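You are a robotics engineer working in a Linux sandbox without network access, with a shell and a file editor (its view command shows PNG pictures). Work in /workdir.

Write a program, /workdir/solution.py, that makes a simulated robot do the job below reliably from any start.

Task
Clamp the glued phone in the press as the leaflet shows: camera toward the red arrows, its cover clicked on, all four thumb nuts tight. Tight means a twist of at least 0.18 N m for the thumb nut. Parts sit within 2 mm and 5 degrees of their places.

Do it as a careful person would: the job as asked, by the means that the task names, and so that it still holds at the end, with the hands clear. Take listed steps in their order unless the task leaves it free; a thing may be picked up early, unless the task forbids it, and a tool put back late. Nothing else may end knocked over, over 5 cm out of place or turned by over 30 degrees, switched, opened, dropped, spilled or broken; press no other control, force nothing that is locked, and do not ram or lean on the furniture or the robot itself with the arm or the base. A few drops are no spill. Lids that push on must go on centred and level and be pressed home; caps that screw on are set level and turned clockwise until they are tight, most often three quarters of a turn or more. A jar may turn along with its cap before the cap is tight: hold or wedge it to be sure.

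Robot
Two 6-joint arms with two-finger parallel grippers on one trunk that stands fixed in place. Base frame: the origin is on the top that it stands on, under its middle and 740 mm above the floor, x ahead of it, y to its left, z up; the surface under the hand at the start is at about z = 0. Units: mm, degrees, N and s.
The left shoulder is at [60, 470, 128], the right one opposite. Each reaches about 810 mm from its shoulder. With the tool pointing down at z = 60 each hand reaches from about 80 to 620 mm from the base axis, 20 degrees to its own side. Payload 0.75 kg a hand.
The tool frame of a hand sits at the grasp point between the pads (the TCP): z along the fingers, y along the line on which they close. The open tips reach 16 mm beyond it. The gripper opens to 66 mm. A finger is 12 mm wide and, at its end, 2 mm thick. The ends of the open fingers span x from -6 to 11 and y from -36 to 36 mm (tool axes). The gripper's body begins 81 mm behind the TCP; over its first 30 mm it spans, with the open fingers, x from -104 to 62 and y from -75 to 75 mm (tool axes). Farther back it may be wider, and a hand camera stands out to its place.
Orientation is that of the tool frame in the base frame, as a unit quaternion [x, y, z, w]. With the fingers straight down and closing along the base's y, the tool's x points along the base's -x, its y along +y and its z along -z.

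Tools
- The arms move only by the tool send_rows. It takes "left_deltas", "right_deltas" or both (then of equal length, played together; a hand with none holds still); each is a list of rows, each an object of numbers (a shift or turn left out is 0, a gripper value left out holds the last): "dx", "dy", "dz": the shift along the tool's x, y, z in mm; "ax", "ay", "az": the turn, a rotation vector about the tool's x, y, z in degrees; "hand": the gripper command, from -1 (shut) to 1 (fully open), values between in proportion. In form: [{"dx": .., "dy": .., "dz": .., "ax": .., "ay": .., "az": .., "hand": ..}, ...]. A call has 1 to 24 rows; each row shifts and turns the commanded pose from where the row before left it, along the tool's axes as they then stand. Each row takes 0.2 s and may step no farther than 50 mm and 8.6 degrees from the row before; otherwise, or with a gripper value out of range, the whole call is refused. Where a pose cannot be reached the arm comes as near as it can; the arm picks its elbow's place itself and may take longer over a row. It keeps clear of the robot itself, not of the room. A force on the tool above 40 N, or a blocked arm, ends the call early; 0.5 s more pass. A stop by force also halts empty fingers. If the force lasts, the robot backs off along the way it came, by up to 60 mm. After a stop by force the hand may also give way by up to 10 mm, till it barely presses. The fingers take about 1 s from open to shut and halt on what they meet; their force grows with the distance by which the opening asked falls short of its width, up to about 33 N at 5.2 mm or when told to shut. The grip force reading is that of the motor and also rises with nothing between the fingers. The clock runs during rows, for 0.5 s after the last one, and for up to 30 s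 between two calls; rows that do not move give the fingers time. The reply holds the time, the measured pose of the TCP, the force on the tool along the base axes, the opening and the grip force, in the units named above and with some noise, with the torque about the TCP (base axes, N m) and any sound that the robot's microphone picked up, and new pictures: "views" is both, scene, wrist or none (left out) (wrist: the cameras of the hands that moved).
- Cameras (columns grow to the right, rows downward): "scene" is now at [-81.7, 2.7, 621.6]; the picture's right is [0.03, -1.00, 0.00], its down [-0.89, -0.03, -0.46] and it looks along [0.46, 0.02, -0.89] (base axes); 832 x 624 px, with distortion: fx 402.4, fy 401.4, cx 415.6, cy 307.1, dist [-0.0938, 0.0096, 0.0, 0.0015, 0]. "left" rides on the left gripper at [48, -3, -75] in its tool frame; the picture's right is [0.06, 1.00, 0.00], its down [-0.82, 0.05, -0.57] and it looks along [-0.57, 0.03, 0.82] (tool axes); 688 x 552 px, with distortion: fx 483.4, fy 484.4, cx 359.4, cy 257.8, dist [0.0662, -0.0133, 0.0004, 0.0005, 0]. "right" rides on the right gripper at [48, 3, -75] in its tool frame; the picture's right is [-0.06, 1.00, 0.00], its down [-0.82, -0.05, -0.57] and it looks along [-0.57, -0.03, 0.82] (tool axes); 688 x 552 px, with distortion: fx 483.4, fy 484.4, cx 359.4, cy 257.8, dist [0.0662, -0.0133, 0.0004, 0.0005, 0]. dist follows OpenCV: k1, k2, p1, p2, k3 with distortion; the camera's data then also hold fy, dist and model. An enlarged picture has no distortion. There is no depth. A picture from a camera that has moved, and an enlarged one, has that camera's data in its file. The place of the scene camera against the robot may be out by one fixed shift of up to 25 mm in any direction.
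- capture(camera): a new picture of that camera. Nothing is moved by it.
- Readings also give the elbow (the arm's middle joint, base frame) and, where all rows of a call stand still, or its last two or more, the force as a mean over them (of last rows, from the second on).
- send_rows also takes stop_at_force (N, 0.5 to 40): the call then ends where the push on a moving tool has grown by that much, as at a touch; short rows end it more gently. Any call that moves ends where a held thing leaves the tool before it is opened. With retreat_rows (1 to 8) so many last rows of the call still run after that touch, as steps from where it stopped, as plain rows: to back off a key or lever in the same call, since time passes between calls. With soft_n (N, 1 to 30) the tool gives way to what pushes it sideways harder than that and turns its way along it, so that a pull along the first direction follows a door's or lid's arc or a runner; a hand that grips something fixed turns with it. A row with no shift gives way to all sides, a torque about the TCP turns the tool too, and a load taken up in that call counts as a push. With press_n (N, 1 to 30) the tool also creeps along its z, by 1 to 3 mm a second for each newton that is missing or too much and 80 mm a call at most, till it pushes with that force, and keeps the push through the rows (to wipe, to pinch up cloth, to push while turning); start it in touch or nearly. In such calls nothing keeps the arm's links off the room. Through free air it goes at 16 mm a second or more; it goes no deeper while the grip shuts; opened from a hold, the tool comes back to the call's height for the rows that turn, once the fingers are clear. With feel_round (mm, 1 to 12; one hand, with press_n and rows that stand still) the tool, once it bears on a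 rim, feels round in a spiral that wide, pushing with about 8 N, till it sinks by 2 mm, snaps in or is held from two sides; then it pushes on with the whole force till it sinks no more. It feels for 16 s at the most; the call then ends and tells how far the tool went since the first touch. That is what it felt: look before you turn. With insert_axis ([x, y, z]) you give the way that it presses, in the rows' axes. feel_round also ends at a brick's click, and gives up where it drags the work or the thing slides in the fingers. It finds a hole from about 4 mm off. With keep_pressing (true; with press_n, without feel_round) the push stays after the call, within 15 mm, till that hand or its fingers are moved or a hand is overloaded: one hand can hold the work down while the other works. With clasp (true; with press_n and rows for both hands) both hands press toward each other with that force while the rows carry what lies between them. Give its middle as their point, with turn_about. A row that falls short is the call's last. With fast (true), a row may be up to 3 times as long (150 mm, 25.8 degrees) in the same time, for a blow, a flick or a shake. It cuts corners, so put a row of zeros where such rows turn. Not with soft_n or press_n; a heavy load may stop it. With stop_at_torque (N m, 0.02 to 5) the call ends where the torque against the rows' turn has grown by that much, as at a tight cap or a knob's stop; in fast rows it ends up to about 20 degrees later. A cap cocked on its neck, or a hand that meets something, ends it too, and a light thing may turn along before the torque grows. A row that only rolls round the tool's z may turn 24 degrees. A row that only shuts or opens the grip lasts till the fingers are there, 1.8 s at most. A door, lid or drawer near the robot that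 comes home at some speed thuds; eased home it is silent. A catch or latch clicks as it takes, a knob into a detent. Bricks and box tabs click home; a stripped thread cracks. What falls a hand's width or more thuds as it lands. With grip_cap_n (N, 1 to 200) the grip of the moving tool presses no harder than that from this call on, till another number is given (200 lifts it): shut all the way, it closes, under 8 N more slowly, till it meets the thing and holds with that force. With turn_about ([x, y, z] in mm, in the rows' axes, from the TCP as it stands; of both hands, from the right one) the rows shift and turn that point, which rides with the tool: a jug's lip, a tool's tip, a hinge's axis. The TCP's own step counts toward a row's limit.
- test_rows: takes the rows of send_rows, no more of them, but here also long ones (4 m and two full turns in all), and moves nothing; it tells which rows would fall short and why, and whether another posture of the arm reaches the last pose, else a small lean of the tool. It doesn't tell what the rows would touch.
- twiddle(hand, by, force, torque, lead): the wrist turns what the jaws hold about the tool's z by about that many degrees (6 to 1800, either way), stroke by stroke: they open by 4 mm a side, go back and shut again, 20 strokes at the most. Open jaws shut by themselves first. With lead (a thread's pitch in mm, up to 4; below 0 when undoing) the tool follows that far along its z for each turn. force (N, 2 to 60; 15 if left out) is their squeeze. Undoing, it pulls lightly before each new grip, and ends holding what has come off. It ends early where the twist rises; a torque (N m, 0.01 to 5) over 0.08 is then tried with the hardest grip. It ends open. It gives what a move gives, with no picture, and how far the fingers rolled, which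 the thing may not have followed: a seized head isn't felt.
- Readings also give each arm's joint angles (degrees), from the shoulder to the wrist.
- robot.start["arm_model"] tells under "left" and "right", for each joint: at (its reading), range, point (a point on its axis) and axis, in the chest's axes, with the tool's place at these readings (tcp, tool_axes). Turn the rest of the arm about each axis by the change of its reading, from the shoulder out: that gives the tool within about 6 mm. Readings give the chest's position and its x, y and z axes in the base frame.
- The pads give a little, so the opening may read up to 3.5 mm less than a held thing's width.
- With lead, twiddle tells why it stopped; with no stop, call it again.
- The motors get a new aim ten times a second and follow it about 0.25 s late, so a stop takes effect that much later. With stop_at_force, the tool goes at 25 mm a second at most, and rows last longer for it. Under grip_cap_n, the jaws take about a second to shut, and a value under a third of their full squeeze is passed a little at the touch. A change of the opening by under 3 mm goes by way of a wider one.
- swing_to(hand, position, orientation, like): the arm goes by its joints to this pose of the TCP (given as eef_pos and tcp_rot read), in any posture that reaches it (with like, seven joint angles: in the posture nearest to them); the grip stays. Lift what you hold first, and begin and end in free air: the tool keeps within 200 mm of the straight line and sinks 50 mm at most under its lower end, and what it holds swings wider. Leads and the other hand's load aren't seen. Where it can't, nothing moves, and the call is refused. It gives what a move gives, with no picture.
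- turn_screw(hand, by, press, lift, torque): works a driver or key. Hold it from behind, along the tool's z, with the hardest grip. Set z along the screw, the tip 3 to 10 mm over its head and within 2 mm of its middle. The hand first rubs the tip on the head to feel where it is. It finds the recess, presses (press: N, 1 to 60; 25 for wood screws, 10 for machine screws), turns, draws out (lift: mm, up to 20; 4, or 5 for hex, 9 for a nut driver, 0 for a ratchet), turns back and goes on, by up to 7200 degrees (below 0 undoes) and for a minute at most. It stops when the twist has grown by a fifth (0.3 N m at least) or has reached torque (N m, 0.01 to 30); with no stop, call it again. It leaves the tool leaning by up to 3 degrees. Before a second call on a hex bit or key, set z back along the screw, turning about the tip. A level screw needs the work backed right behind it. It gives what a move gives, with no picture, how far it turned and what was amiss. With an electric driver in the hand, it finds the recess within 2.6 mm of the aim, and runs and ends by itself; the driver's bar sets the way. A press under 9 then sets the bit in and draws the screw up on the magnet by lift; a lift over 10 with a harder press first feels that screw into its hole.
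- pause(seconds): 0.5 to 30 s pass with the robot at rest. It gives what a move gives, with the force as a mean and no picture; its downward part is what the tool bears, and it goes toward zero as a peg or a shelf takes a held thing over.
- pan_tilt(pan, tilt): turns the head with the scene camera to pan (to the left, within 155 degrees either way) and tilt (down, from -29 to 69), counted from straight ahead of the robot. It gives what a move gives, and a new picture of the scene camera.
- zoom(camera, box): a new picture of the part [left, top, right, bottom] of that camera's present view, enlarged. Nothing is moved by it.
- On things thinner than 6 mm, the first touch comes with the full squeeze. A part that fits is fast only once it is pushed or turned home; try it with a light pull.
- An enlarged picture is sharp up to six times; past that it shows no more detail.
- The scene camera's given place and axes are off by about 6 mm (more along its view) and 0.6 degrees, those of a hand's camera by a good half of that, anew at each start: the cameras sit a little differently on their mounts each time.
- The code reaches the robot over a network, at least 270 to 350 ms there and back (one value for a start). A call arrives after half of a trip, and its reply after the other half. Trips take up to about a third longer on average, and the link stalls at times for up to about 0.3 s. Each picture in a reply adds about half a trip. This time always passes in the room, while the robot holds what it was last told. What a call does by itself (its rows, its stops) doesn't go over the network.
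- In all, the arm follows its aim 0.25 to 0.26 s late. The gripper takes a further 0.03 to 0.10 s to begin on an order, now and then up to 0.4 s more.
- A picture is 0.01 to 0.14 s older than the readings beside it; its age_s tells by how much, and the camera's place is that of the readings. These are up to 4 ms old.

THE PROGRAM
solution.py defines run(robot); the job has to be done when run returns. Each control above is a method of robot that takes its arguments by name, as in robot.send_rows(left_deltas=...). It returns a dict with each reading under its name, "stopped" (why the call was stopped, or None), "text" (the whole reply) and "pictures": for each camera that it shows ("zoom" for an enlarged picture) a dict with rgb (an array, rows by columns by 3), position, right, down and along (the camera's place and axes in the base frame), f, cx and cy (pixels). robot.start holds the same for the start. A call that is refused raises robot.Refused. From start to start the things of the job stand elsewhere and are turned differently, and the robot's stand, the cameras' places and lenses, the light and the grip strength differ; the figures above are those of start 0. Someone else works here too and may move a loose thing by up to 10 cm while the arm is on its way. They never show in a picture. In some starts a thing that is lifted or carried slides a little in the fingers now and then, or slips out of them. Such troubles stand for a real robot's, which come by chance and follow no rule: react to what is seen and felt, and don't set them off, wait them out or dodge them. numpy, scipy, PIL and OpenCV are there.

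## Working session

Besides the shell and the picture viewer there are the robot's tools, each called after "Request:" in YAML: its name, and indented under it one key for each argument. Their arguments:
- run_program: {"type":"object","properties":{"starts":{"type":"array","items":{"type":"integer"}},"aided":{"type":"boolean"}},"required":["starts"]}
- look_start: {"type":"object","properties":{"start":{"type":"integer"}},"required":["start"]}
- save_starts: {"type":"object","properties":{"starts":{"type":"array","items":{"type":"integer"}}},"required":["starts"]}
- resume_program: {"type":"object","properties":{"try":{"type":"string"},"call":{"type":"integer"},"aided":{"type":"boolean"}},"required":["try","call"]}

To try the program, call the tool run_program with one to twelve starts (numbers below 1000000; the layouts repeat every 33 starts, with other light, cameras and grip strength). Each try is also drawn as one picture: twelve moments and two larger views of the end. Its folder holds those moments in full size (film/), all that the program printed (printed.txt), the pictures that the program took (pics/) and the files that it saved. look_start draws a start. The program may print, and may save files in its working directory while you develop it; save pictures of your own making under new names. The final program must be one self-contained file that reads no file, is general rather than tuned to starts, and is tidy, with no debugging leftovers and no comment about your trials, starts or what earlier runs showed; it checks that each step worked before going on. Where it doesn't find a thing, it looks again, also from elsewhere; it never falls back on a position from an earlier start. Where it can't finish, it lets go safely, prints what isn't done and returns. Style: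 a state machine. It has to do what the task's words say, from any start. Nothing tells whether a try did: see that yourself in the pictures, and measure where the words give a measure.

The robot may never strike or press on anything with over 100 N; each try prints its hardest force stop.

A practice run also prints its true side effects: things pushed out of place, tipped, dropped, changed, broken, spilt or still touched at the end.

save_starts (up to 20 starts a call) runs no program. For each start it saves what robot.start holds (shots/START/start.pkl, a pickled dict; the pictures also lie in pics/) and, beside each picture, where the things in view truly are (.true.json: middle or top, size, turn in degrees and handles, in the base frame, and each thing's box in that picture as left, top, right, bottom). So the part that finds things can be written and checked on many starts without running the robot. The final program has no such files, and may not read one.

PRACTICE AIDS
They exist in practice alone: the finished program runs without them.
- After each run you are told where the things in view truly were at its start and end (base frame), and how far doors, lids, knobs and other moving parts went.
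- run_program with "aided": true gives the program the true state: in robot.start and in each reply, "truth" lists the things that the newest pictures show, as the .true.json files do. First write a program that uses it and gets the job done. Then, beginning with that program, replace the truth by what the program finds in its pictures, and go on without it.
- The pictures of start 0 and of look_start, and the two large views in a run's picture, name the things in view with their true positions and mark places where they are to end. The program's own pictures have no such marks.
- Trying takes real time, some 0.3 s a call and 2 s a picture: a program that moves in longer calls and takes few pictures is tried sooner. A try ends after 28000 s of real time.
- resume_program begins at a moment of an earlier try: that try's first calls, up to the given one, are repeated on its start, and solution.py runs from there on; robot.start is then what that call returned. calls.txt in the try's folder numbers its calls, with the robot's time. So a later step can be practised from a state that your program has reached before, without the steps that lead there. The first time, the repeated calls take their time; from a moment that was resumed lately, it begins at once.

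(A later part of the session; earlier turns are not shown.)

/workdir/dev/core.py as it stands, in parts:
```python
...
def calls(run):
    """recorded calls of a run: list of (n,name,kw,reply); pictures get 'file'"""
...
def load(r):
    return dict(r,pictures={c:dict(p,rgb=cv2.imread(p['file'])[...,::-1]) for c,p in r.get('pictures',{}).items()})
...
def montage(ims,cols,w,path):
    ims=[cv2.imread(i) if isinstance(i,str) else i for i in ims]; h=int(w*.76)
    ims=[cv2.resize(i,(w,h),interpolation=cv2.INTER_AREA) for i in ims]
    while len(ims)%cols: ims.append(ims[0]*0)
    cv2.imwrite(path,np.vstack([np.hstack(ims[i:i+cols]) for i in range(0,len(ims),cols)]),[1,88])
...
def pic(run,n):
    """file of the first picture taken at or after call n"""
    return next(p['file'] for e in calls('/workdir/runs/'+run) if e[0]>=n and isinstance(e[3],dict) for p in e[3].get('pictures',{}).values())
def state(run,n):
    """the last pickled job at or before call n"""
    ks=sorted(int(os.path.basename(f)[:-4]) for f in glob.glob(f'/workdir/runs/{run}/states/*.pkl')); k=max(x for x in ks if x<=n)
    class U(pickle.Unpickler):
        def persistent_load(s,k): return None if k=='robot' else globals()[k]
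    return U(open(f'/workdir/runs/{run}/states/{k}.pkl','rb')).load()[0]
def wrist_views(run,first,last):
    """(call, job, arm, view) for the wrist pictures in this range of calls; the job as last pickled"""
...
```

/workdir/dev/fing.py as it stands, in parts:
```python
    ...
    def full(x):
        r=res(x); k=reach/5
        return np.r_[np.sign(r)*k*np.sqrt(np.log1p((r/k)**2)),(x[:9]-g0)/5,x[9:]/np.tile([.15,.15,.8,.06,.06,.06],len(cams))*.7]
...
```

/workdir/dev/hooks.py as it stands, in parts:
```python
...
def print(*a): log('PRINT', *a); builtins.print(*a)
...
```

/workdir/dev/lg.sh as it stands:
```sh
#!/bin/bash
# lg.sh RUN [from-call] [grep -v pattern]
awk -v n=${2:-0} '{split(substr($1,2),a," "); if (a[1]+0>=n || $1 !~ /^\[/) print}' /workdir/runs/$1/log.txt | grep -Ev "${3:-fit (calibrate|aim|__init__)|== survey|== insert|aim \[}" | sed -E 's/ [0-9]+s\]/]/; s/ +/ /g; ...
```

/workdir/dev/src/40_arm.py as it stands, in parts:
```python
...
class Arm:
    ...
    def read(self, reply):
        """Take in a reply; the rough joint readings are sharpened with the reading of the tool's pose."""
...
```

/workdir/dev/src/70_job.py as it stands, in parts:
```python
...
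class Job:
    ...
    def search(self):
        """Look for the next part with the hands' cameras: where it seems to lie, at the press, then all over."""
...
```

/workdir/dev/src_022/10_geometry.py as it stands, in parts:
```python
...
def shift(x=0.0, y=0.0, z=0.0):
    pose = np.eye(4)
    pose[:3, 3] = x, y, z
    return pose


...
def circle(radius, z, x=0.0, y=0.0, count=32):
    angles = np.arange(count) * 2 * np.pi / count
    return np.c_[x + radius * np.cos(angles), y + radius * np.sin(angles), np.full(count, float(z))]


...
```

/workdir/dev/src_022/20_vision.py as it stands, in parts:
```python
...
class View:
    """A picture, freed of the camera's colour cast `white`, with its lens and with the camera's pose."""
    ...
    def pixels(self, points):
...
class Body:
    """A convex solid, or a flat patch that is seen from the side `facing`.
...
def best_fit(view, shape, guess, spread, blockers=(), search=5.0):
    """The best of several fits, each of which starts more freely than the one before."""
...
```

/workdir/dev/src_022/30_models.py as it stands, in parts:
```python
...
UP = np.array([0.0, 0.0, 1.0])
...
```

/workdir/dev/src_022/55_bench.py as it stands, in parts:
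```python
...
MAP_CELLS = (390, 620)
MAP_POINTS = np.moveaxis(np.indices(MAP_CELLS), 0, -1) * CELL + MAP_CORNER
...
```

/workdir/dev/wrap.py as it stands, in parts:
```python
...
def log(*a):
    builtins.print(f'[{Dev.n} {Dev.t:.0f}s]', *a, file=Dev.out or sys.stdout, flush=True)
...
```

```bash
cd /workdir && dev/lg.sh 022_start30 420 'fit (calib|look_at|locate|sight_press|look_in)|== survey|strayed|NOT SEATED TRUE .13' | head -62 | cut -c1-160
```

```text
[421] fit take_hold 0.94 [-1.87 -0.43 -1.14 0.32 0.11 0.39]
[422] settle [-0.08 0.31 -1.10 -0.02]
[423] edge [0.15 0.33 0.16 -0.12] tilt [-0.10 0.00] {'learn': False}
[424] set_opening 0 -> 23.2
[425] == insert nut right from [288.37 -249.74 13.32] t0 to [276.24 -28.01 65.80] lean 0 cost 0.2 seat
[427] look_in_hand True [-0.89 -0.31 0.95 0.17 0.13 0.22] w 23.2 est [277.75 -27.88 84.25] TRUE [276.0, -25.0, 86.0] yaw 37.0 tilt 4
[427] sight_seat off [-0.48 0.72 1.72 0.00 0.00 -0.31] part in seat [1.99 -0.59 16.74 -0.22 0.13 0.00]
[428] edge [0.53 1.53 1.58 0.12] tilt [0.35 -0.80] {'down': np.False_}
[429] edge [-0.20 -1.24 1.99 0.18] tilt [-0.35 -0.57] {'down': np.False_}
[430] edge [0.71 1.15 2.28 -0.17] tilt [0.25 -0.80] {'down': np.False_}
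[431] edge [0.51 1.05 2.43 0.05] tilt [0.24 -0.77] {'down': np.False_}
[432] edge [0.09 -0.41 2.76 0.07] tilt [-0.22 -0.65] {'down': np.False_}
[432] settle [-0.11 -0.83 1.26 0.07]
[433] edge [0.12 -0.33 0.29 0.06] tilt [0.20 -0.84] w0
[433] lower True at [-35.52 -46.93 55.73]
[434] set_opening 36 -> 36.3
[435] == check nut right from [288.37 -249.74 13.32] t0 to [276.24 -28.01 65.80] lean 0 cost 0.2 seat
[437] inspect nut NOT SEATED TRUE [232.0, -48.0, 19.0] yaw -132.0 tilt 142 press [311.90 19.53] -0.78
[439] inspect nut NOT SEATED TRUE [232.0, -48.0, 19.0] yaw -132.0 tilt 142 press [311.90 19.53] -0.78
[439] PRINT Setback in check: the nut does not sit in its place.
[439] == recover nut right from [288.37 -249.74 13.32] t0 to [276.24 -28.01 65.80] lean 0 cost 0.2 seat
[440] set_opening 36.3 -> 36.3
[443] inspect nut NOT SEATED TRUE [232.0, -48.0, 19.0] yaw -132.0 tilt 142 press [311.90 19.53] -0.79
[445] == fetch nut right from [233.70 -51.70 16.76] t21 to [150.00 0.00 6.80] lean 0 cost 0.6 relay
[447] fit take_hold 0.84 [-2.39 0.21 5.18 13.85 3.62 1.33]
[448] settle [-0.10 0.48 0.86 0.04]
[449] edge [1.81 0.45 -1.86 -0.18] tilt [-0.77 0.73] {'learn': False}
[450] edge [0.84 0.55 -0.29 -0.10] tilt [-0.90 1.01] {'learn': False}
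[451] set_opening 0 -> 24.4
[452] == set_down nut right from [233.70 -51.70 16.76] t21 to [150.00 0.00 6.80] lean 0 cost 0.6 relay
[454] look_in_hand True [-1.66 -0.18 6.65 -1.24 -34.30 0.59] w 24.4 est [149.80 0.51 19.43] TRUE [149.0, 0.0, 23.0] yaw -161.0 tilt 148
[457] set_opening 36 -> 36.6
[459] PRINT Setback in survey: the right arm stopped: a row was out of reach.
[459] == recover nut right from [233.70 -51.70 16.76] t21 to [150.00 0.00 6.80] lean 0 cost 0.6 relay
[460] set_opening 36.6 -> 36.6
[461] PRINT Setback in recover: the right arm stopped: a row was out of reach.
[461] == recover nut right from [233.70 -51.70 16.76] t21 to [150.00 0.00 6.80] lean 0 cost 0.6 relay
[462] set_opening 36.6 -> 36.6
[463] PRINT Setback in recover: the right arm stopped: a row was out of reach.
[463] == recover nut right from [233.70 -51.70 16.76] t21 to [150.00 0.00 6.80] lean 0 cost 0.6 relay
[464] set_opening 36.6 -> 36.6
[465] PRINT Setback in recover: the right arm stopped: a row was out of reach.
[465] == recover nut right from [233.70 -51.70 16.76] t21 to [150.00 0.00 6.80] lean 0 cost 0.6 relay
[466] set_opening 36.6 -> 36.6
[467] PRINT Setback in recover: the right arm stopped: a row was out of reach.
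[467] == recover nut right from [233.70 -51.70 16.76] t21 to [150.00 0.00 6.80] lean 0 cost 0.6 relay
[468] set_opening 36.6 -> 36.6
[469] PRINT Setback in recover: the right arm stopped: a row was out of reach.
[469] == recover nut right from [233.70 -51.70 16.76] t21 to [150.00 0.00 6.80] lean 0 cost 0.6 relay
[470] set_opening 36.6 -> 36.6
[471] PRINT Setback in recover: the right arm stopped: a row was out of reach.
[471] == recover nut right from [233.70 -51.70 16.76] t21 to [150.00 0.00 6.80] lean 0 cost 0.6 relay
[472] set_opening 36.6 -> 36.6
[473] PRINT Setback in recover: the right arm stopped: a row was out of reach.
[473] == recover nut right from [233.70 -51.70 16.76] t21 to [150.00 0.00 6.80] lean 0 cost 0.6 relay
[477] inspect nut NOT SEATED TRUE [275.0, 73.0, 72.0] yaw -152.0 tilt 0 press [311.89 19.53] -0.77
[479] == fetch nut right from [147.10 -9.11 6.80] t0 to [276.25 -28.00 65.80] lean 0 cost 0.0 seat
[481] fit take_hold 0.76 [0.64 0.85 -0.78 0.24 -0.00 1.27]
[483] edge [0.42 0.21 3.16 -0.13] tilt [-0.21 0.41] {'down': np.False_}
[483] settle [0.42 0.21 1.16 -0.13]
[484] edge [-0.37 0.68 0.76 -0.21] tilt [-0.30 0.70] {'learn': False}
[485] set_opening 0 -> 24.2
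```

```bash
cd /workdir && dev/lg.sh 022_start4 118 'fit (calib|look_at|locate|sight_press|look_in)|== survey|strayed|edge' | head -50 | cut -c1-150
```

```text
[119] inspect cover [0.18 0.16 0.00 0.43] TRUE [310.0, -25.0, 31.0] yaw -90.0 tilt 0 press [309.05 -25.35] -0.06
[120] == click 
[122] SOUND heard: snap
[127] == fetch orange pad left from [465.19 238.28 11.10] t0 to [309.10 -25.28 35.00] lean 0 cost 2.6 seat
[131] fit take_hold 1.00 [-0.45 0.64 -0.49 -0.05 -0.15 0.06]
[132] settle [-0.51 0.38 0.24 0.01]
[134] set_opening 0 -> 53.0
[135] == insert orange pad left from [465.19 238.28 11.10] t0 to [309.10 -25.28 35.00] lean 0 cost 2.6 seat
[137] look_in_hand True [-0.66 0.23 0.36 -0.16 -0.34 0.16] w 53.0 est [308.36 -25.84 49.33] TRUE [310.0, -25.0, 49.0] yaw 90.0 tilt 0
[137] sight_seat off [-0.17 -0.26 0.18 0.03 -0.01 0.02] part in seat [-0.57 -0.29 14.15 -0.18 0.35 -0.08]
[140] settle [-0.11 -0.16 -0.07 0.15]
[141] lower True at [-1.30 0.58 18.78]
[142] look_in_hand True [-1.34 0.20 0.40 -0.61 -0.34 0.16] w 53.0 est [307.12 -24.68 34.73] TRUE [309.0, -24.0, 35.0] yaw 90.0 tilt 0
[142] sight_seat off [-0.23 0.12 -0.18 0.05 0.06 0.09] part in seat [-1.75 0.48 -0.09 -0.35 0.11 0.09]
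[142] sits False
[144] look_in_hand True [-0.62 0.22 0.34 -0.16 -0.37 0.17] w 53.0 est [308.68 -25.36 49.37] TRUE [310.0, -25.0, 50.0] yaw 90.0 tilt 1
[144] sight_seat off [-0.14 -0.21 -0.24 0.03 0.03 -0.02] part in seat [-0.28 0.13 14.61 0.58 0.30 -0.29]
[145] settle [0.62 -0.31 -1.24 0.02]
[146] lower True at [-0.30 -0.10 18.91]
[147] look_in_hand True [-1.85 0.19 0.40 -0.65 -0.35 0.15] w 53.0 est [307.58 -25.36 34.85] TRUE [310.0, -25.0, 35.0] yaw 90.0 tilt 1
[147] sight_seat off [-0.06 -0.14 -0.16 0.03 0.05 0.07] part in seat [-1.46 0.06 0.01 -0.04 0.11 -0.08]
[147] sits False
[149] look_in_hand True [-0.68 0.22 0.36 -0.17 -0.33 0.16] w 53.0 est [309.11 -26.07 48.10] TRUE [311.0, -25.0, 48.0] yaw 90.0 tilt 1
[149] sight_seat off [-0.16 -0.30 -0.04 0.03 -0.01 -0.03] part in seat [0.18 -0.50 13.14 0.46 0.22 -0.05]
[150] settle [0.27 -0.13 -1.28 0.02]
[151] lower True at [-0.52 -0.68 18.89]
[152] look_in_hand True [-1.70 0.20 0.39 -0.54 -0.33 0.15] w 53.0 est [307.55 -25.94 34.86] TRUE [310.0, -25.0, 35.0] yaw 90.0 tilt 1
[152] sight_seat off [-0.24 -0.40 -0.05 0.04 0.03 0.03] part in seat [-1.31 -0.26 -0.09 -0.04 0.22 -0.03]
[152] sits False
[154] look_in_hand True [-0.62 0.22 0.34 -0.17 -0.33 0.17] w 53.0 est [309.49 -25.28 49.32] TRUE [311.0, -25.0, 50.0] yaw 90.0 tilt 1
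[154] sight_seat off [-0.20 -0.19 -0.52 0.07 0.01 -0.02] part in seat [0.60 0.19 14.84 0.36 0.27 -0.07]
[158] settle [0.20 0.54 -2.08 0.10]
[159] lower True at [-0.92 -0.44 18.67]
[160] look_in_hand True [-1.44 0.23 0.36 -0.05 -0.31 0.15] w 53.0 est [307.36 -25.74 34.65] TRUE [310.0, -25.0, 35.0] yaw 90.0 tilt 0
[160] sight_seat off [-0.16 -0.21 -0.24 0.03 0.05 0.05] part in seat [-1.58 -0.25 -0.12 0.10 0.05 -0.15]
[160] sits False
[162] look_in_hand True [-0.56 0.22 0.33 -0.16 -0.39 0.16] w 53.0 est [308.72 -25.59 49.83] TRUE [310.0, -25.0, 51.0] yaw 90.0 tilt 0
[162] sight_seat off [-0.29 -0.03 -0.66 0.04 0.01 0.03] part in seat [-0.08 -0.28 15.49 0.03 0.19 -0.19]
[165] settle [-0.06 -0.68 2.11 0.19]
[166] lower True at [-0.71 -0.13 18.49]
[167] look_in_hand True [-1.47 0.21 0.38 -0.31 -0.32 0.15] w 53.0 est [307.48 -25.41 34.44] TRUE [310.0, -25.0, 35.0] yaw 90.0 tilt 0
[167] sight_seat off [-0.14 -0.31 -0.34 0.03 0.05 0.01] part in seat [-1.48 0.18 -0.22 -0.16 0.14 0.08]
[167] sits False
[169] look_in_hand True [-0.53 0.22 0.32 -0.16 -0.41 0.17] w 53.0 est [308.33 -24.51 45.64] TRUE [309.0, -24.0, 46.0] yaw 90.0 tilt 1
[169] sight_seat off [-0.00 -0.05 -0.35 0.04 0.04 0.11] part in seat [-0.76 0.82 10.99 0.34 0.40 -0.32]
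[170] settle [0.55 -0.27 -1.08 -0.05]
[171] lower True at [0.09 0.33 18.90]
[172] look_in_hand True [-1.96 0.20 0.38 -0.59 -0.33 0.14] w 53.0 est [307.77 -24.94 34.83] TRUE [310.0, -24.0, 35.0] yaw 90.0 tilt 0
[172] sight_seat off [0.06 -0.27 -0.04 0.05 0.01 0.05] part in seat [-1.39 0.61 -0.13 -0.27 0.05 0.10]
[172] sits False
```

```bash
cd /workdir && cat > tmp/t27.py <<'E'
import re,sys,glob,numpy as np,collections
np.set_printoptions(precision=2,suppress=True,floatmode='fixed',linewidth=200)
D=collections.defaultdict(list)
v=lambda s:np.array(s.replace(',',' ').split(),float)
for f in sum((glob.glob(f'/workdir/runs/{r}_start*/log.txt') for r in sys.argv[1:]),[]):
    kind=None;e=None;P=None
    for l in open(f):
        if '== insert' in l: kind=re.search(r'insert (.*?) (left|right)',l)[1]
        elif '== ' in l and 'lay_cover' not in l: kind=None
        if kind and 'look_in_hand True' in l:
            m=re.search(r'est \[(.*?)\] TRUE \[(.*?)\].*tilt (\S+)',l); e=None
            if m and np.abs(v(m[1])-v(m[2])).max()<9: e=(v(m[1])-v(m[2]),float(m[3]))
        if kind and e and 'sight_seat' in l:
            o=v(re.search(r'off \[(.*?)\]',l)[1]); D[kind].append(np.r_[e[0][2],o[2],e[0][2]-o[2],o[0],o[1],e[1]])
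for k,x in D.items():
    x=np.array(x); print(f'{k:11s}',len(x),'estz-true, offz, rel err, offx, offy, tilt  mean',x.mean(0),'sd',x.std(0),'max',np.abs(x).max(0))
E
python3 tmp/t27.py 021 022; ls runs/022_start4/dbg | grep -E "^0(142|144)"; ls runs/022_start30/dbg | grep -E "^0427"; python3 - <<'E'
import glob
exec(open('/workdir/dev/core.py').read())
f=lambda r,n,w:sorted(glob.glob(f'/workdir/runs/{r}/dbg/{n:04d}_*{w}.jpg'))[-1]
montage([f('022_start4',142,'look_in_hand'),f('022_start4',144,'look_in_hand'),f('022_start30',427,'look_in_hand'),f('022_start30',427,'sight_press')],2,688,'/workdir/tmp/a.jpg')
E
```

```text
green pad   35 estz-true, offz, rel err, offx, offy, tilt  mean [-0.42  0.03 -0.45  0.04 -0.00  0.46] sd [0.36 0.23 0.30 0.32 0.23 0.50] max [1.07 0.45 1.14 0.85 0.58 1.00]
phone       33 estz-true, offz, rel err, offx, offy, tilt  mean [-0.03  0.09 -0.12  0.05  0.02  0.06] sd [0.36 0.31 0.24 0.28 0.26 0.24] max [0.76 0.99 0.75 0.56 0.53 1.00]
cover       30 estz-true, offz, rel err, offx, offy, tilt  mean [ 0.51  0.10  0.41  0.08 -0.04  0.57] sd [0.31 0.21 0.28 0.23 0.29 0.50] max [1.03 0.65 0.83 0.74 0.63 1.00]
orange pad  44 estz-true, offz, rel err, offx, offy, tilt  mean [-0.34 -0.00 -0.34 -0.02 -0.00  0.36] sd [0.41 0.29 0.34 0.27 0.24 0.48] max [1.45 0.92 1.00 0.60 0.68 1.00]
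sleeve      56 estz-true, offz, rel err, offx, offy, tilt  mean [-0.74  0.10 -0.84  0.15 -0.04  6.96] sd [ 0.44  0.31  0.34  0.22  0.26 33.11] max [  1.45   1.03   1.65   0.89   0.93 179.00]
bar         67 estz-true, offz, rel err, offx, offy, tilt  mean [-0.99  0.04 -1.04  0.18  0.01  1.18] sd [0.93 0.43 0.72 0.27 0.36 0.75] max [2.77 1.66 2.61 0.80 1.01 3.00]
ring        46 estz-true, offz, rel err, offx, offy, tilt  mean [-0.41  0.20 -0.61  0.01 -0.06  0.78] sd [0.41 0.42 0.42 0.29 0.25 0.81] max [1.26 1.56 1.37 0.88 0.68 4.00]
nut         26 estz-true, offz, rel err, offx, offy, tilt  mean [-0.32  0.44 -0.76 -0.01  0.07  7.50] sd [ 1.32  0.44  1.45  0.37  0.38 34.32] max [  5.73   1.72   6.42   0.89   0.81 179.00]
0142_36_look_in_hand.jpg
0142_37_sight_press.jpg
0144_38_look_in_hand.jpg
0144_39_sight_press.jpg
0427_145_look_in_hand.jpg
0427_146_sight_press.jpg
```

View /workdir/tmp/a.jpg

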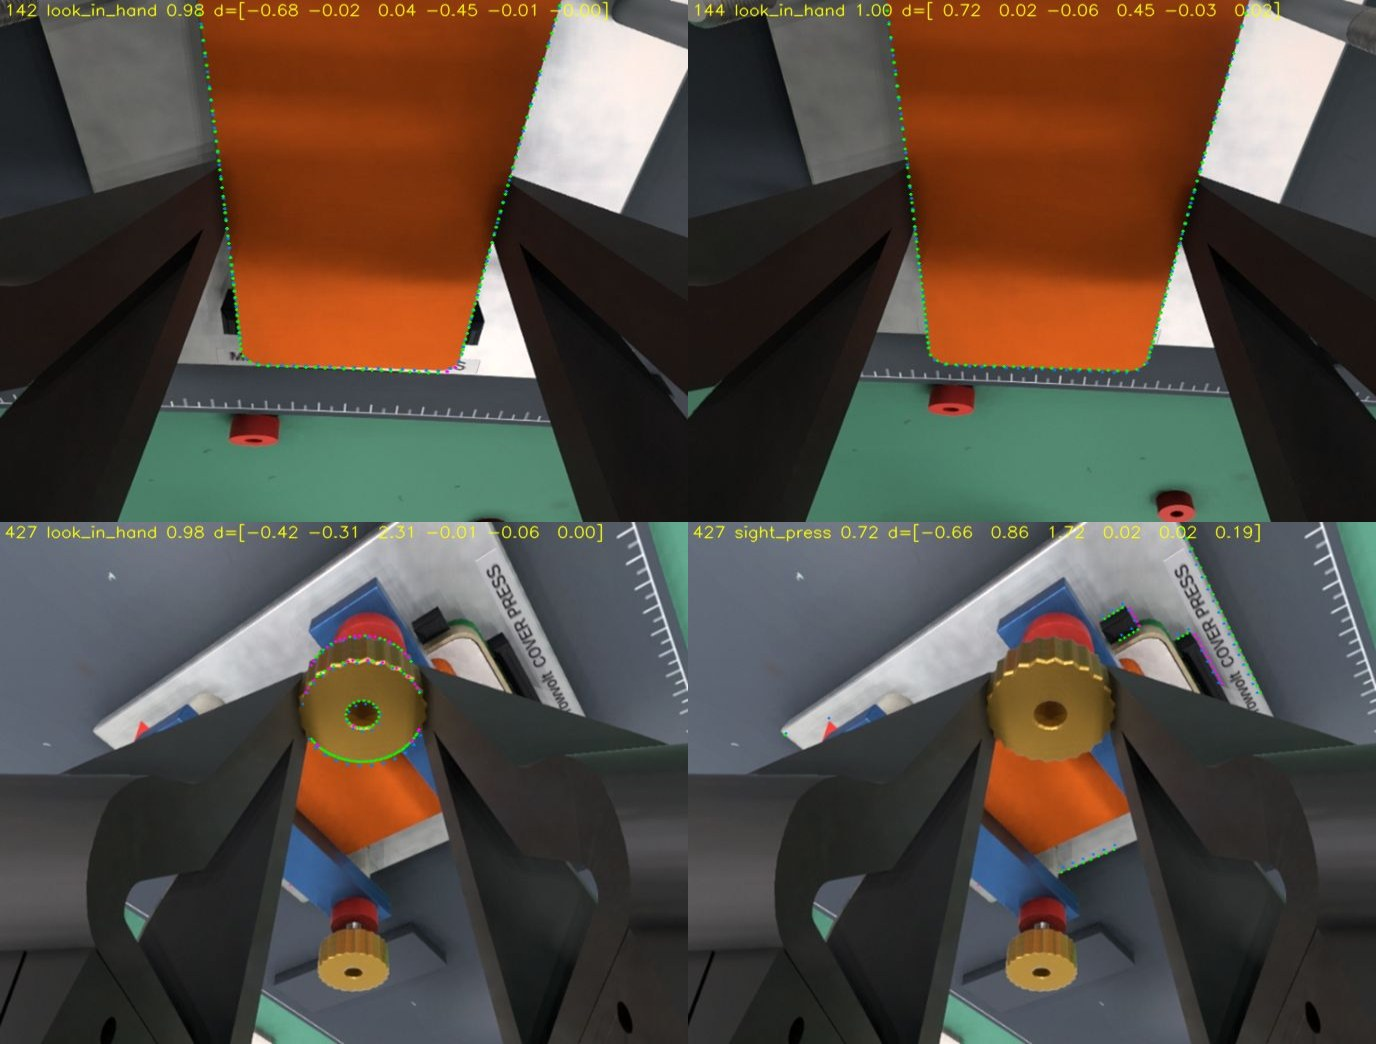

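```bash
cd /workdir && cat > tmp/t28.py <<'E'
import re,sys,glob,numpy as np,collections
np.set_printoptions(precision=1,suppress=True,floatmode='fixed',linewidth=220)
D=collections.defaultdict(list)
v=lambda s:np.array(s.replace(',',' ').split(),float)
for f in sum((glob.glob(f'/workdir/runs/{r}_start*/log.txt') for r in sys.argv[1:]),[]):
    kind=None
    for l in open(f):
        if '== fetch' in l:
            m=re.search(r'fetch (.*?) (left|right) from \[(.*?)\] t(\d+).* lean (\d+)',l); kind=m[1] if int(m[4])==0 and int(m[5])<13 else None; src=v(m[3]); d=None
        if kind and 'fit take_hold' in l: th=v(re.search(r'\[([^]]*)\]$',l.strip())[1])
        if kind and 'fit look_in_hand' in l and d is None: d=v(re.search(r'\[([^]]*)\]$',l.strip())[1])
        if kind and 'look_in_hand True' in l:
            m=re.search(r'est \[(.*?)\] TRUE \[(.*?)\].*tilt (\S+)',l)
            if m and np.abs(v(m[1])-v(m[2])).max()<9:
                e=(v(m[1])-v(m[2]))[2]; D[kind].append([e,e+d[2],e+d[2]-th[2],min(float(m[3]),180-float(m[3]))])
            kind=None
for k,x in D.items():
    x=np.array(x); print(f'{k:11s}',len(x),'fit, prior, prior w/o close look z, tilt: mean',x.mean(0),'sd',x.std(0),'max',np.abs(x).max(0))
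print(np.array(D['nut']).T)
E
python3 tmp/t28.py 021 022
```

```text
green pad   16 fit, prior, prior w/o close look z, tilt: mean [-0.3  0.2 -1.2  0.4] sd [0.3 0.8 0.9 0.5] max [0.9 3.0 2.0 1.0]
phone       16 fit, prior, prior w/o close look z, tilt: mean [ 0.0  0.4 -0.3  0.1] sd [0.5 0.4 0.5 0.3] max [0.8 1.1 1.3 1.0]
cover       14 fit, prior, prior w/o close look z, tilt: mean [0.5 1.0 0.6 0.5] sd [0.3 0.4 0.5 0.5] max [1.0 1.9 1.2 1.0]
orange pad  9 fit, prior, prior w/o close look z, tilt: mean [-0.2  0.3  0.5  0.0] sd [0.4 0.5 0.9 0.0] max [0.9 1.6 1.8 0.0]
sleeve      59 fit, prior, prior w/o close look z, tilt: mean [-0.7 -0.5  0.1  0.6] sd [0.5 0.5 1.3 0.5] max [1.6 1.5 7.6 2.0]
bar         25 fit, prior, prior w/o close look z, tilt: mean [-0.7 -0.7  0.3  1.0] sd [0.8 0.9 1.4 0.7] max [2.7 2.3 3.6 3.0]
ring        48 fit, prior, prior w/o close look z, tilt: mean [-0.4 -0.4 -0.1  0.8] sd [0.5 0.6 0.9 0.8] max [1.6 1.7 2.9 4.0]
nut         25 fit, prior, prior w/o close look z, tilt: mean [-0.2  0.1  0.1  0.5] sd [1.3 1.7 0.9 0.9] max [5.7 2.9 2.9 4.0]
[[-0.3 -0.7  0.0 -0.5 -0.6  0.5  0.1 -0.5 -0.1  0.5  0.3 -0.4  1.4 -0.0  0.9 -0.6  1.5  0.4  0.5 -0.3 -1.8 -5.7 -0.1  0.3 -1.2]
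 [-2.5  0.5  1.2  1.4  0.9  1.1 -2.6  0.9  0.4  1.4  1.1  1.7  1.9  1.1  2.1 -2.3  1.9  1.3 -2.7 -2.9  0.6 -2.0  1.1 -2.1 -0.2]
 [-0.2 -0.3 -0.8  0.8  0.2  2.9 -0.6 -0.4 -0.9 -0.0 -0.6 -0.8  0.6  0.6  0.5 -0.1  0.2 -0.4  1.0  0.3  1.7 -1.3  1.3 -0.5 -1.1]
 [ 0.0  1.0  0.0  1.0  0.0  1.0  0.0  0.0  0.0  0.0  0.0  1.0  0.0  1.0  0.0  0.0  0.0  0.0  1.0  1.0  4.0  1.0  0.0  1.0  0.0]]
```

```bash
cd /workdir && dev/lg.sh 022_start30 485 'fit (calib|look_at|locate|sight_press)|== survey|strayed|edge' | head -32 | cut -c1-150; python3 - <<'E'
import glob
exec(open('/workdir/dev/core.py').read())
f=lambda r,n,w:sorted(glob.glob(f'/workdir/runs/{r}/dbg/{n:04d}_*{w}.jpg'))[-1]
montage([f('022_start30',447,'take_hold'),f('022_start30',454,'look_in_hand'),f('022_start30',481,'take_hold'),f('022_start30',488,'look_in_hand')],2,560,'/workdir/tmp/a.jpg')
for n,name,kw,r in calls('runs/022_start30'):
    if n in (458,459,461,463): print(n,name,r['right_eef_pos'],r['right_joint angles'],[l for l in r['text'].split('\n') if 'reach' in l][:1], len(kw.get('right_deltas',[])))
E
```

```text
[485] set_opening 0 -> 24.2
[486] == insert nut right from [147.10 -9.11 6.80] t0 to [276.25 -28.00 65.80] lean 0 cost 0.0 seat
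[488] fit look_in_hand 0.82 [-2.18 -0.24 3.69 -0.01 -0.21 0.01]
[488] look_in_hand True [-2.68 -0.24 2.70 -0.18 0.28 0.29] w 22.9 est [276.40 -26.01 83.27] TRUE [275.0, -23.0, 89.0] yaw 174.0 tilt 179
[488] sight_seat off [-0.76 0.09 0.69 0.00 0.00 0.22] part in seat [0.91 1.90 16.78 -0.10 0.00 -0.00]
[493] settle [0.43 0.43 1.88 -0.29]
[494] lower True at [-35.86 -49.04 54.68]
[495] set_opening 36 -> 36.0
[496] == check nut right from [147.10 -9.11 6.80] t0 to [276.25 -28.00 65.80] lean 0 cost 0.0 seat
[498] inspect nut NOT SEATED TRUE [253.0, -77.0, 13.0] yaw 138.0 tilt 0 press [311.90 19.53] -0.77
[500] inspect nut NOT SEATED TRUE [253.0, -77.0, 13.0] yaw 138.0 tilt 0 press [311.90 19.53] -0.77
[500] PRINT Setback in check: the nut does not sit in its place.
[500] == recover nut right from [147.10 -9.11 6.80] t0 to [276.25 -28.00 65.80] lean 0 cost 0.0 seat
[501] set_opening 36 -> 36.0
[504] inspect nut NOT SEATED TRUE [253.0, -77.0, 13.0] yaw 138.0 tilt 0 press [311.90 19.53] -0.77
[506] == fetch nut right from [253.94 -81.27 13.14] t0 to [276.25 -28.00 65.80] lean 0 cost 0.2 seat
[508] fit take_hold 0.05 [3.43 -4.43 0.13 0.00 0.00 -0.10]
[508] PRINT Setback in fetch: the nut is no longer where it was seen.
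[508] == recover nut right from [253.94 -81.27 13.14] t0 to [276.25 -28.00 65.80] lean 0 cost 0.2 seat
[509] set_opening 36 -> 36.0
[512] inspect nut NOT SEATED TRUE [275.0, 73.0, 72.0] yaw -152.0 tilt 0 press [311.90 19.52] -0.77
[513] == search 
[516] == fetch nut right from [265.39 -159.77 13.18] t0 to [276.25 -28.00 65.80] lean 0 cost 0.0 seat
[518] fit take_hold 0.91 [-1.12 0.55 -0.19 0.38 -0.23 -0.77]
[519] settle [0.34 0.39 -0.43 -0.29]
[521] set_opening 0 -> 24.4
[522] == insert nut right from [265.39 -159.77 13.18] t0 to [276.25 -28.00 65.80] lean 0 cost 0.0 seat
[524] fit look_in_hand 0.86 [-0.35 -0.28 1.18 -0.02 -0.16 0.00]
[524] look_in_hand True [-1.40 -0.28 0.43 0.02 -0.05 -0.07] w 24.4 est [276.82 -29.27 85.93] TRUE [275.0, -25.0, 86.0] yaw 138.0 tilt 0
[524] sight_seat off [-0.52 0.12 1.04 0.00 0.00 0.00] part in seat [1.09 -1.39 19.09 0.08 -0.24 0.00]
[526] settle [0.01 0.21 2.59 0.01]
[527] lower True at [-35.75 -48.52 54.58]
458 send_rows [144.3, 9.0, 34.8] [78.9, 62.8, 0.0, 29.0, 3.1, 120.8, 2.3] [] 4
459 send_rows [142.7, -2.8, 91.3] [78.9, 56.2, 0.0, 31.2, 3.1, 125.2, 2.5] ['right hand out of reach, approached as far as the arm can: row 3 (row 3: joint 5 at its end (1 is at the shoulder); short by 21.0 mm and 0.0 degrees)'] 20
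461 send_rows [142.6, -3.3, 120.8] [78.9, 52.5, 0.0, 31.8, 3.2, 125.5, 2.5] ['right hand out of reach, approached as far as the arm can: row 2 (row 2: joint 5 at its end (1 is at the shoulder); short by 8.0 mm and 0.0 degrees)'] 4
463 send_rows [142.0, -4.9, 130.2] [78.9, 51.1, 0.0, 32.4, 3.3, 125.5, 2.5] ['right hand out of reach, approached as far as the arm can: row 2 (row 2: joint 5 at its end (1 is at the shoulder); short by 8.0 mm and 0.0 degrees)'] 4
```

View /workdir/tmp/a.jpg

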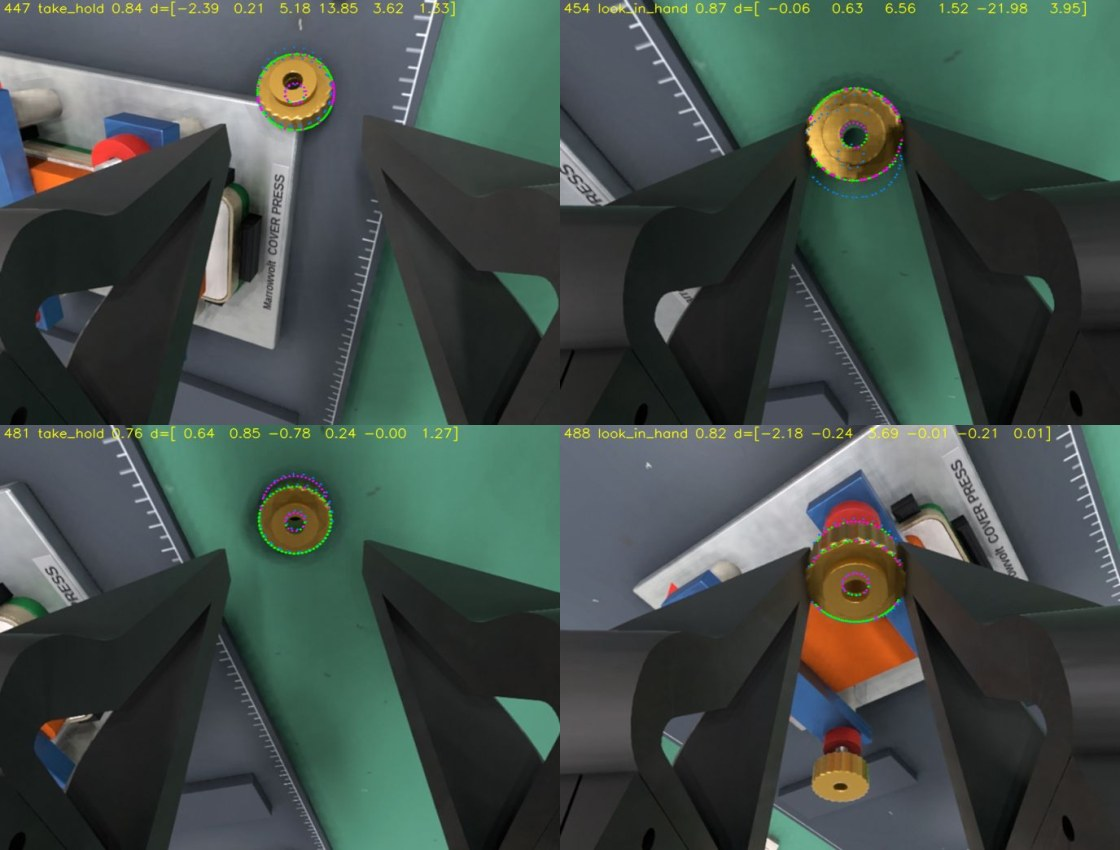

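```bash
cd /workdir && dev/lg.sh 022_start3 440 'fit (calib|look_at|locate|sight_press|look_in)|== survey|strayed|edge|settle|sight_seat' | grep -n "" | sed -n 1,44p | cut -c1-140 | tail -26; python3 - <<'E'
exec(open('/workdir/dev/core.py').read())
C=calls('runs/022_start3'); S=[(n,r['pictures']['scene']['file']) for n,name,kw,r in C if name=='capture' and kw['camera']=='scene']
n,f=[s for s in S if s[0]>524][0]; print(n,f)
Z=[r['pictures']['zoom']['file'] for k,name,kw,r in C if name=='zoom' and k>n][:3]
montage([f]+Z,2,600,'/workdir/tmp/a.jpg')
E
```

```text
19:[481] == fetch nut right from [339.32 -204.62 12.94] t0 to [348.00 -19.48 65.80] lean 0 cost 0.7 seat
20:[483] fit take_hold 0.86 [1.69 -0.44 2.47 0.12 -0.26 -1.64]
21:[489] set_opening 0 -> 23.2
22:[490] == insert nut right from [339.32 -204.62 12.94] t0 to [348.00 -19.48 65.80] lean 0 cost 0.7 seat
23:[492] look_in_hand True [-0.28 0.19 0.93 -0.26 0.08 0.12] w 23.2 est [347.48 -17.27 82.62] TRUE [344.0, -22.0, 83.0] yaw 53.0 tilt 1
24:[498] lower True at [35.80 -46.24 54.58]
25:[499] set_opening 36 -> 36.2
26:[500] == check nut right from [339.32 -204.62 12.94] t0 to [348.00 -19.48 65.80] lean 0 cost 0.7 seat
27:[502] inspect nut [-0.20 0.58 6.19 -0.00] TRUE [345.0, -23.0, 72.0] yaw 53.0 tilt 0 press [313.08 28.76] -0.18
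28:[512] == search 
29:[524] PRINT Setback in search: no nut that can be taken is to be seen.
30:[524] == recover 
31:[535] == search 
32:[548] PRINT Setback in search: no nut that can be taken is to be seen.
33:[548] == recover 
34:[551] == search 
35:[563] PRINT Setback in search: no nut that can be taken is to be seen.
36:[563] == recover 
37:[574] == search 
38:[587] PRINT Setback in search: no nut that can be taken is to be seen.
39:[587] == recover 
40:[598] == search 
41:[610] PRINT Setback in search: no nut that can be taken is to be seen.
42:[610] == recover 
43:[613] == search 
44:[626] PRINT Setback in search: no nut that can be taken is to be seen.
527 runs/022_start3/pics/565_scene.png
```

View /workdir/tmp/a.jpg

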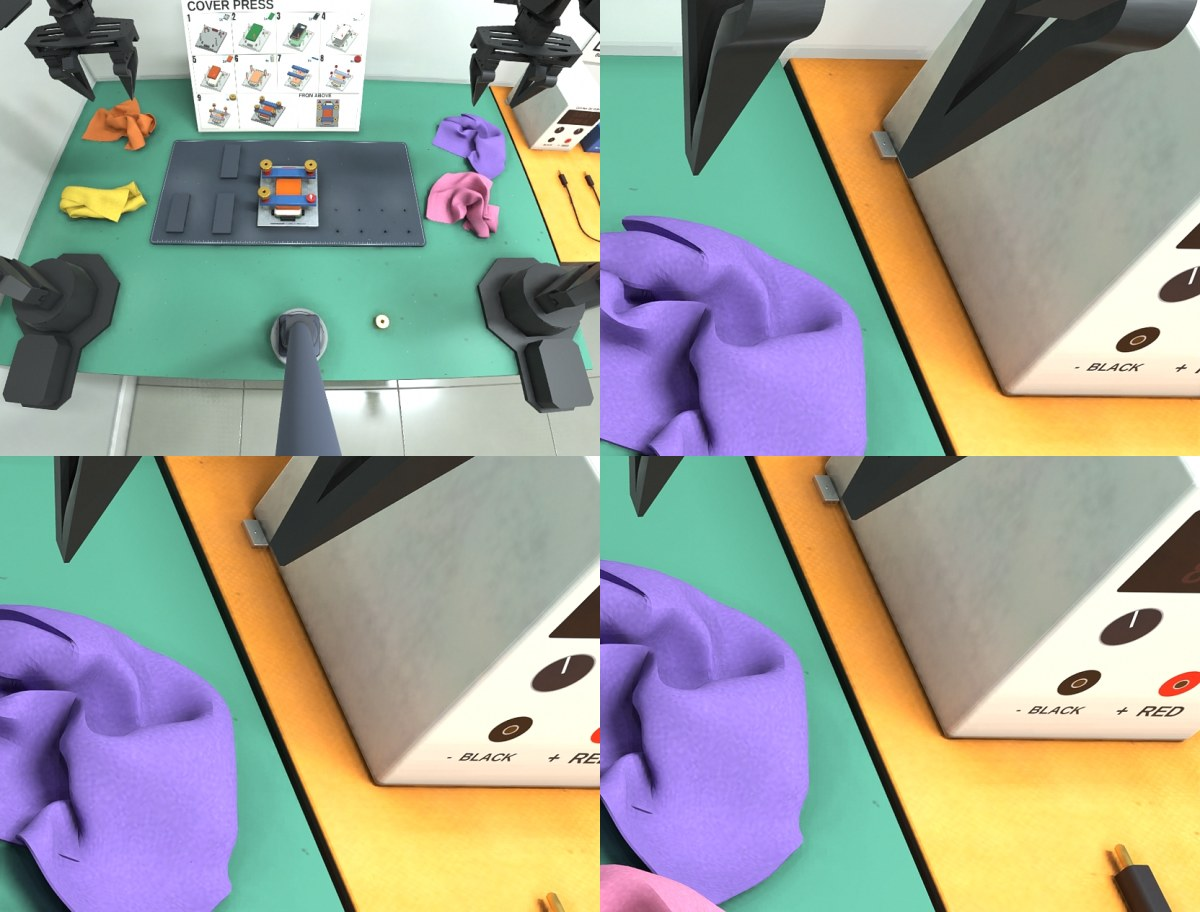

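```bash
cd /workdir && cat > tmp/t29.py <<'E'
exec(open('/workdir/dev/core.py').read())
im=cv2.imread('runs/022_start3/pics/565_scene.png'); c=im[426:466,509:549]
print(im[446,519:540:2][:,::-1].tolist())
job=state('022_start3',524); v=View(load([r for n,nm,kw,r in calls('runs/022_start3') if n==527][0])['pictures']['scene'],job.rig.scene.pose)
U=v.pixels(np.dstack([MAP_POINTS,np.full(MAP_CELLS,13.)])); print(MAP_POINTS[np.unravel_index(np.linalg.norm(U-[529,446],axis=-1).argmin(),MAP_CELLS)])
out=[cv2.resize(c,(400,400),interpolation=cv2.INTER_CUBIC)]
for r,n,(x,y,h) in (('022_start30',488,(363,200,80)),('022_start30',447,(363,120,70)),('022_start30',488,(345,455,55)),('022_start30',427,(353,455,55)),('022_start30',481,(363,125,70))):
    out.append(cv2.resize(cv2.imread(pic(r,n))[y-h:y+h,x-h:x+h],(400,400),interpolation=cv2.INTER_CUBIC))
cv2.imwrite('tmp/a.jpg',np.vstack([np.hstack(out[:3]),np.hstack(out[3:])]))
E
python3 tmp/t29.py
```

```text
[[81, 121, 100], [78, 103, 72], [99, 108, 61], [255, 255, 232], [255, 255, 246], [255, 255, 251], [255, 255, 254], [255, 255, 253], [255, 255, 249], [235, 255, 234], [108, 163, 133]]
[  26.00 -150.00]
```

View /workdir/tmp/a.jpg

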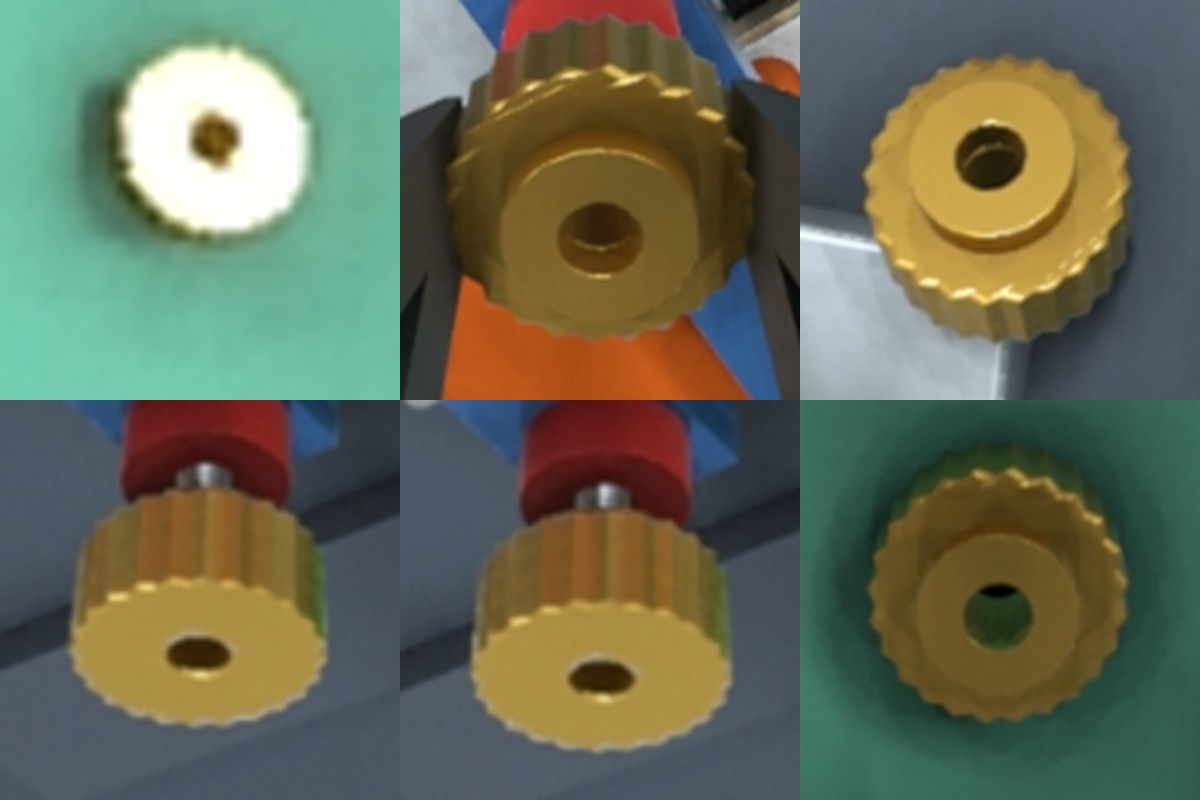

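```bash
cd /workdir && cat > tmp/t30.py <<'E'
exec(open('/workdir/dev/core.py').read())
import re
S=[]
for run in ['022_start0','022_start24','022_start4','022_start18','022_start9','022_start3']:
    L=open(f'runs/{run}/log.txt').read()
    for m in re.finditer(r'\[(\d+) \d+s\] == fetch nut \w+ from \[(.*?)\] t0.*\n\[(\d+) \d+s\] +fit take_hold \S+ \[(.*?)\]',L):
        n=int(m[3]); src=np.array(m[2].split(),float); d=np.array(m[4].split(),float)
        for k,job,arm,v in wrist_views(run,n,n):
            v.rgb=v.rgb/arm.white.astype(np.float32); v.rgb=v.rgb.astype(np.float32); z=7.0 if src[2]<10 else 13.0
            S.append((v,shift(src[0]+d[0]-0.0,src[1]+d[1],z),[arm.fingers]))
pickle.dump([(v.__dict__,p,b[0][1]) for v,p,b in S],open('tmp/nutviews.pkl','wb')); print(len(S))
def nutshape(R,h,top=7.0,rough=0.5):
    face=circle(R,top); return [Body(np.vstack([face,circle(R,top-h)]),roughness=rough),Body(face,facing=UP,roughness=rough),Body(np.vstack([circle(8,top-h),circle(8,-top)])),Body(circle(3.4,top),None,UP)]
for R in (12.3,12.6,12.9):
  for h in (8,9,10,11,13.9):
    res=[best_fit(v,nutshape(R,h),p,[4,4,3,0,0,0],b,4) for v,p,b in S]
    dz=np.array([r[0][2,3]-p[2,3] for r,(v,p,b) in zip(res,S)])
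    print(R,h,f'share {np.mean([r[1] for r in res]):.3f} min {np.min([r[1] for r in res]):.2f} dz {dz.mean():.2f} sd {dz.std():.2f}',flush=True)
E
timeout 560 python3 tmp/t30.py
```

```text
28
12.3 8 share 0.832 min 0.69 dz 2.34 sd 2.08
12.3 9 share 0.863 min 0.70 dz 2.43 sd 1.79
12.3 10 share 0.873 min 0.76 dz 2.26 sd 1.72
12.3 11 share 0.860 min 0.78 dz 2.12 sd 1.78
12.3 13.9 share 0.832 min 0.71 dz 2.01 sd 2.03
12.6 8 share 0.828 min 0.70 dz -0.50 sd 2.06
12.6 9 share 0.853 min 0.69 dz -0.47 sd 1.99
12.6 10 share 0.870 min 0.73 dz -0.57 sd 1.83
12.6 11 share 0.863 min 0.75 dz -0.73 sd 1.87
12.6 13.9 share 0.832 min 0.70 dz -0.86 sd 2.17
12.9 8 share 0.818 min 0.68 dz -3.46 sd 2.44
12.9 9 share 0.845 min 0.69 dz -3.30 sd 2.14
12.9 10 share 0.866 min 0.73 dz -3.38 sd 1.99
12.9 11 share 0.860 min 0.74 dz -3.56 sd 1.99
12.9 13.9 share 0.830 min 0.70 dz -3.72 sd 2.32
```

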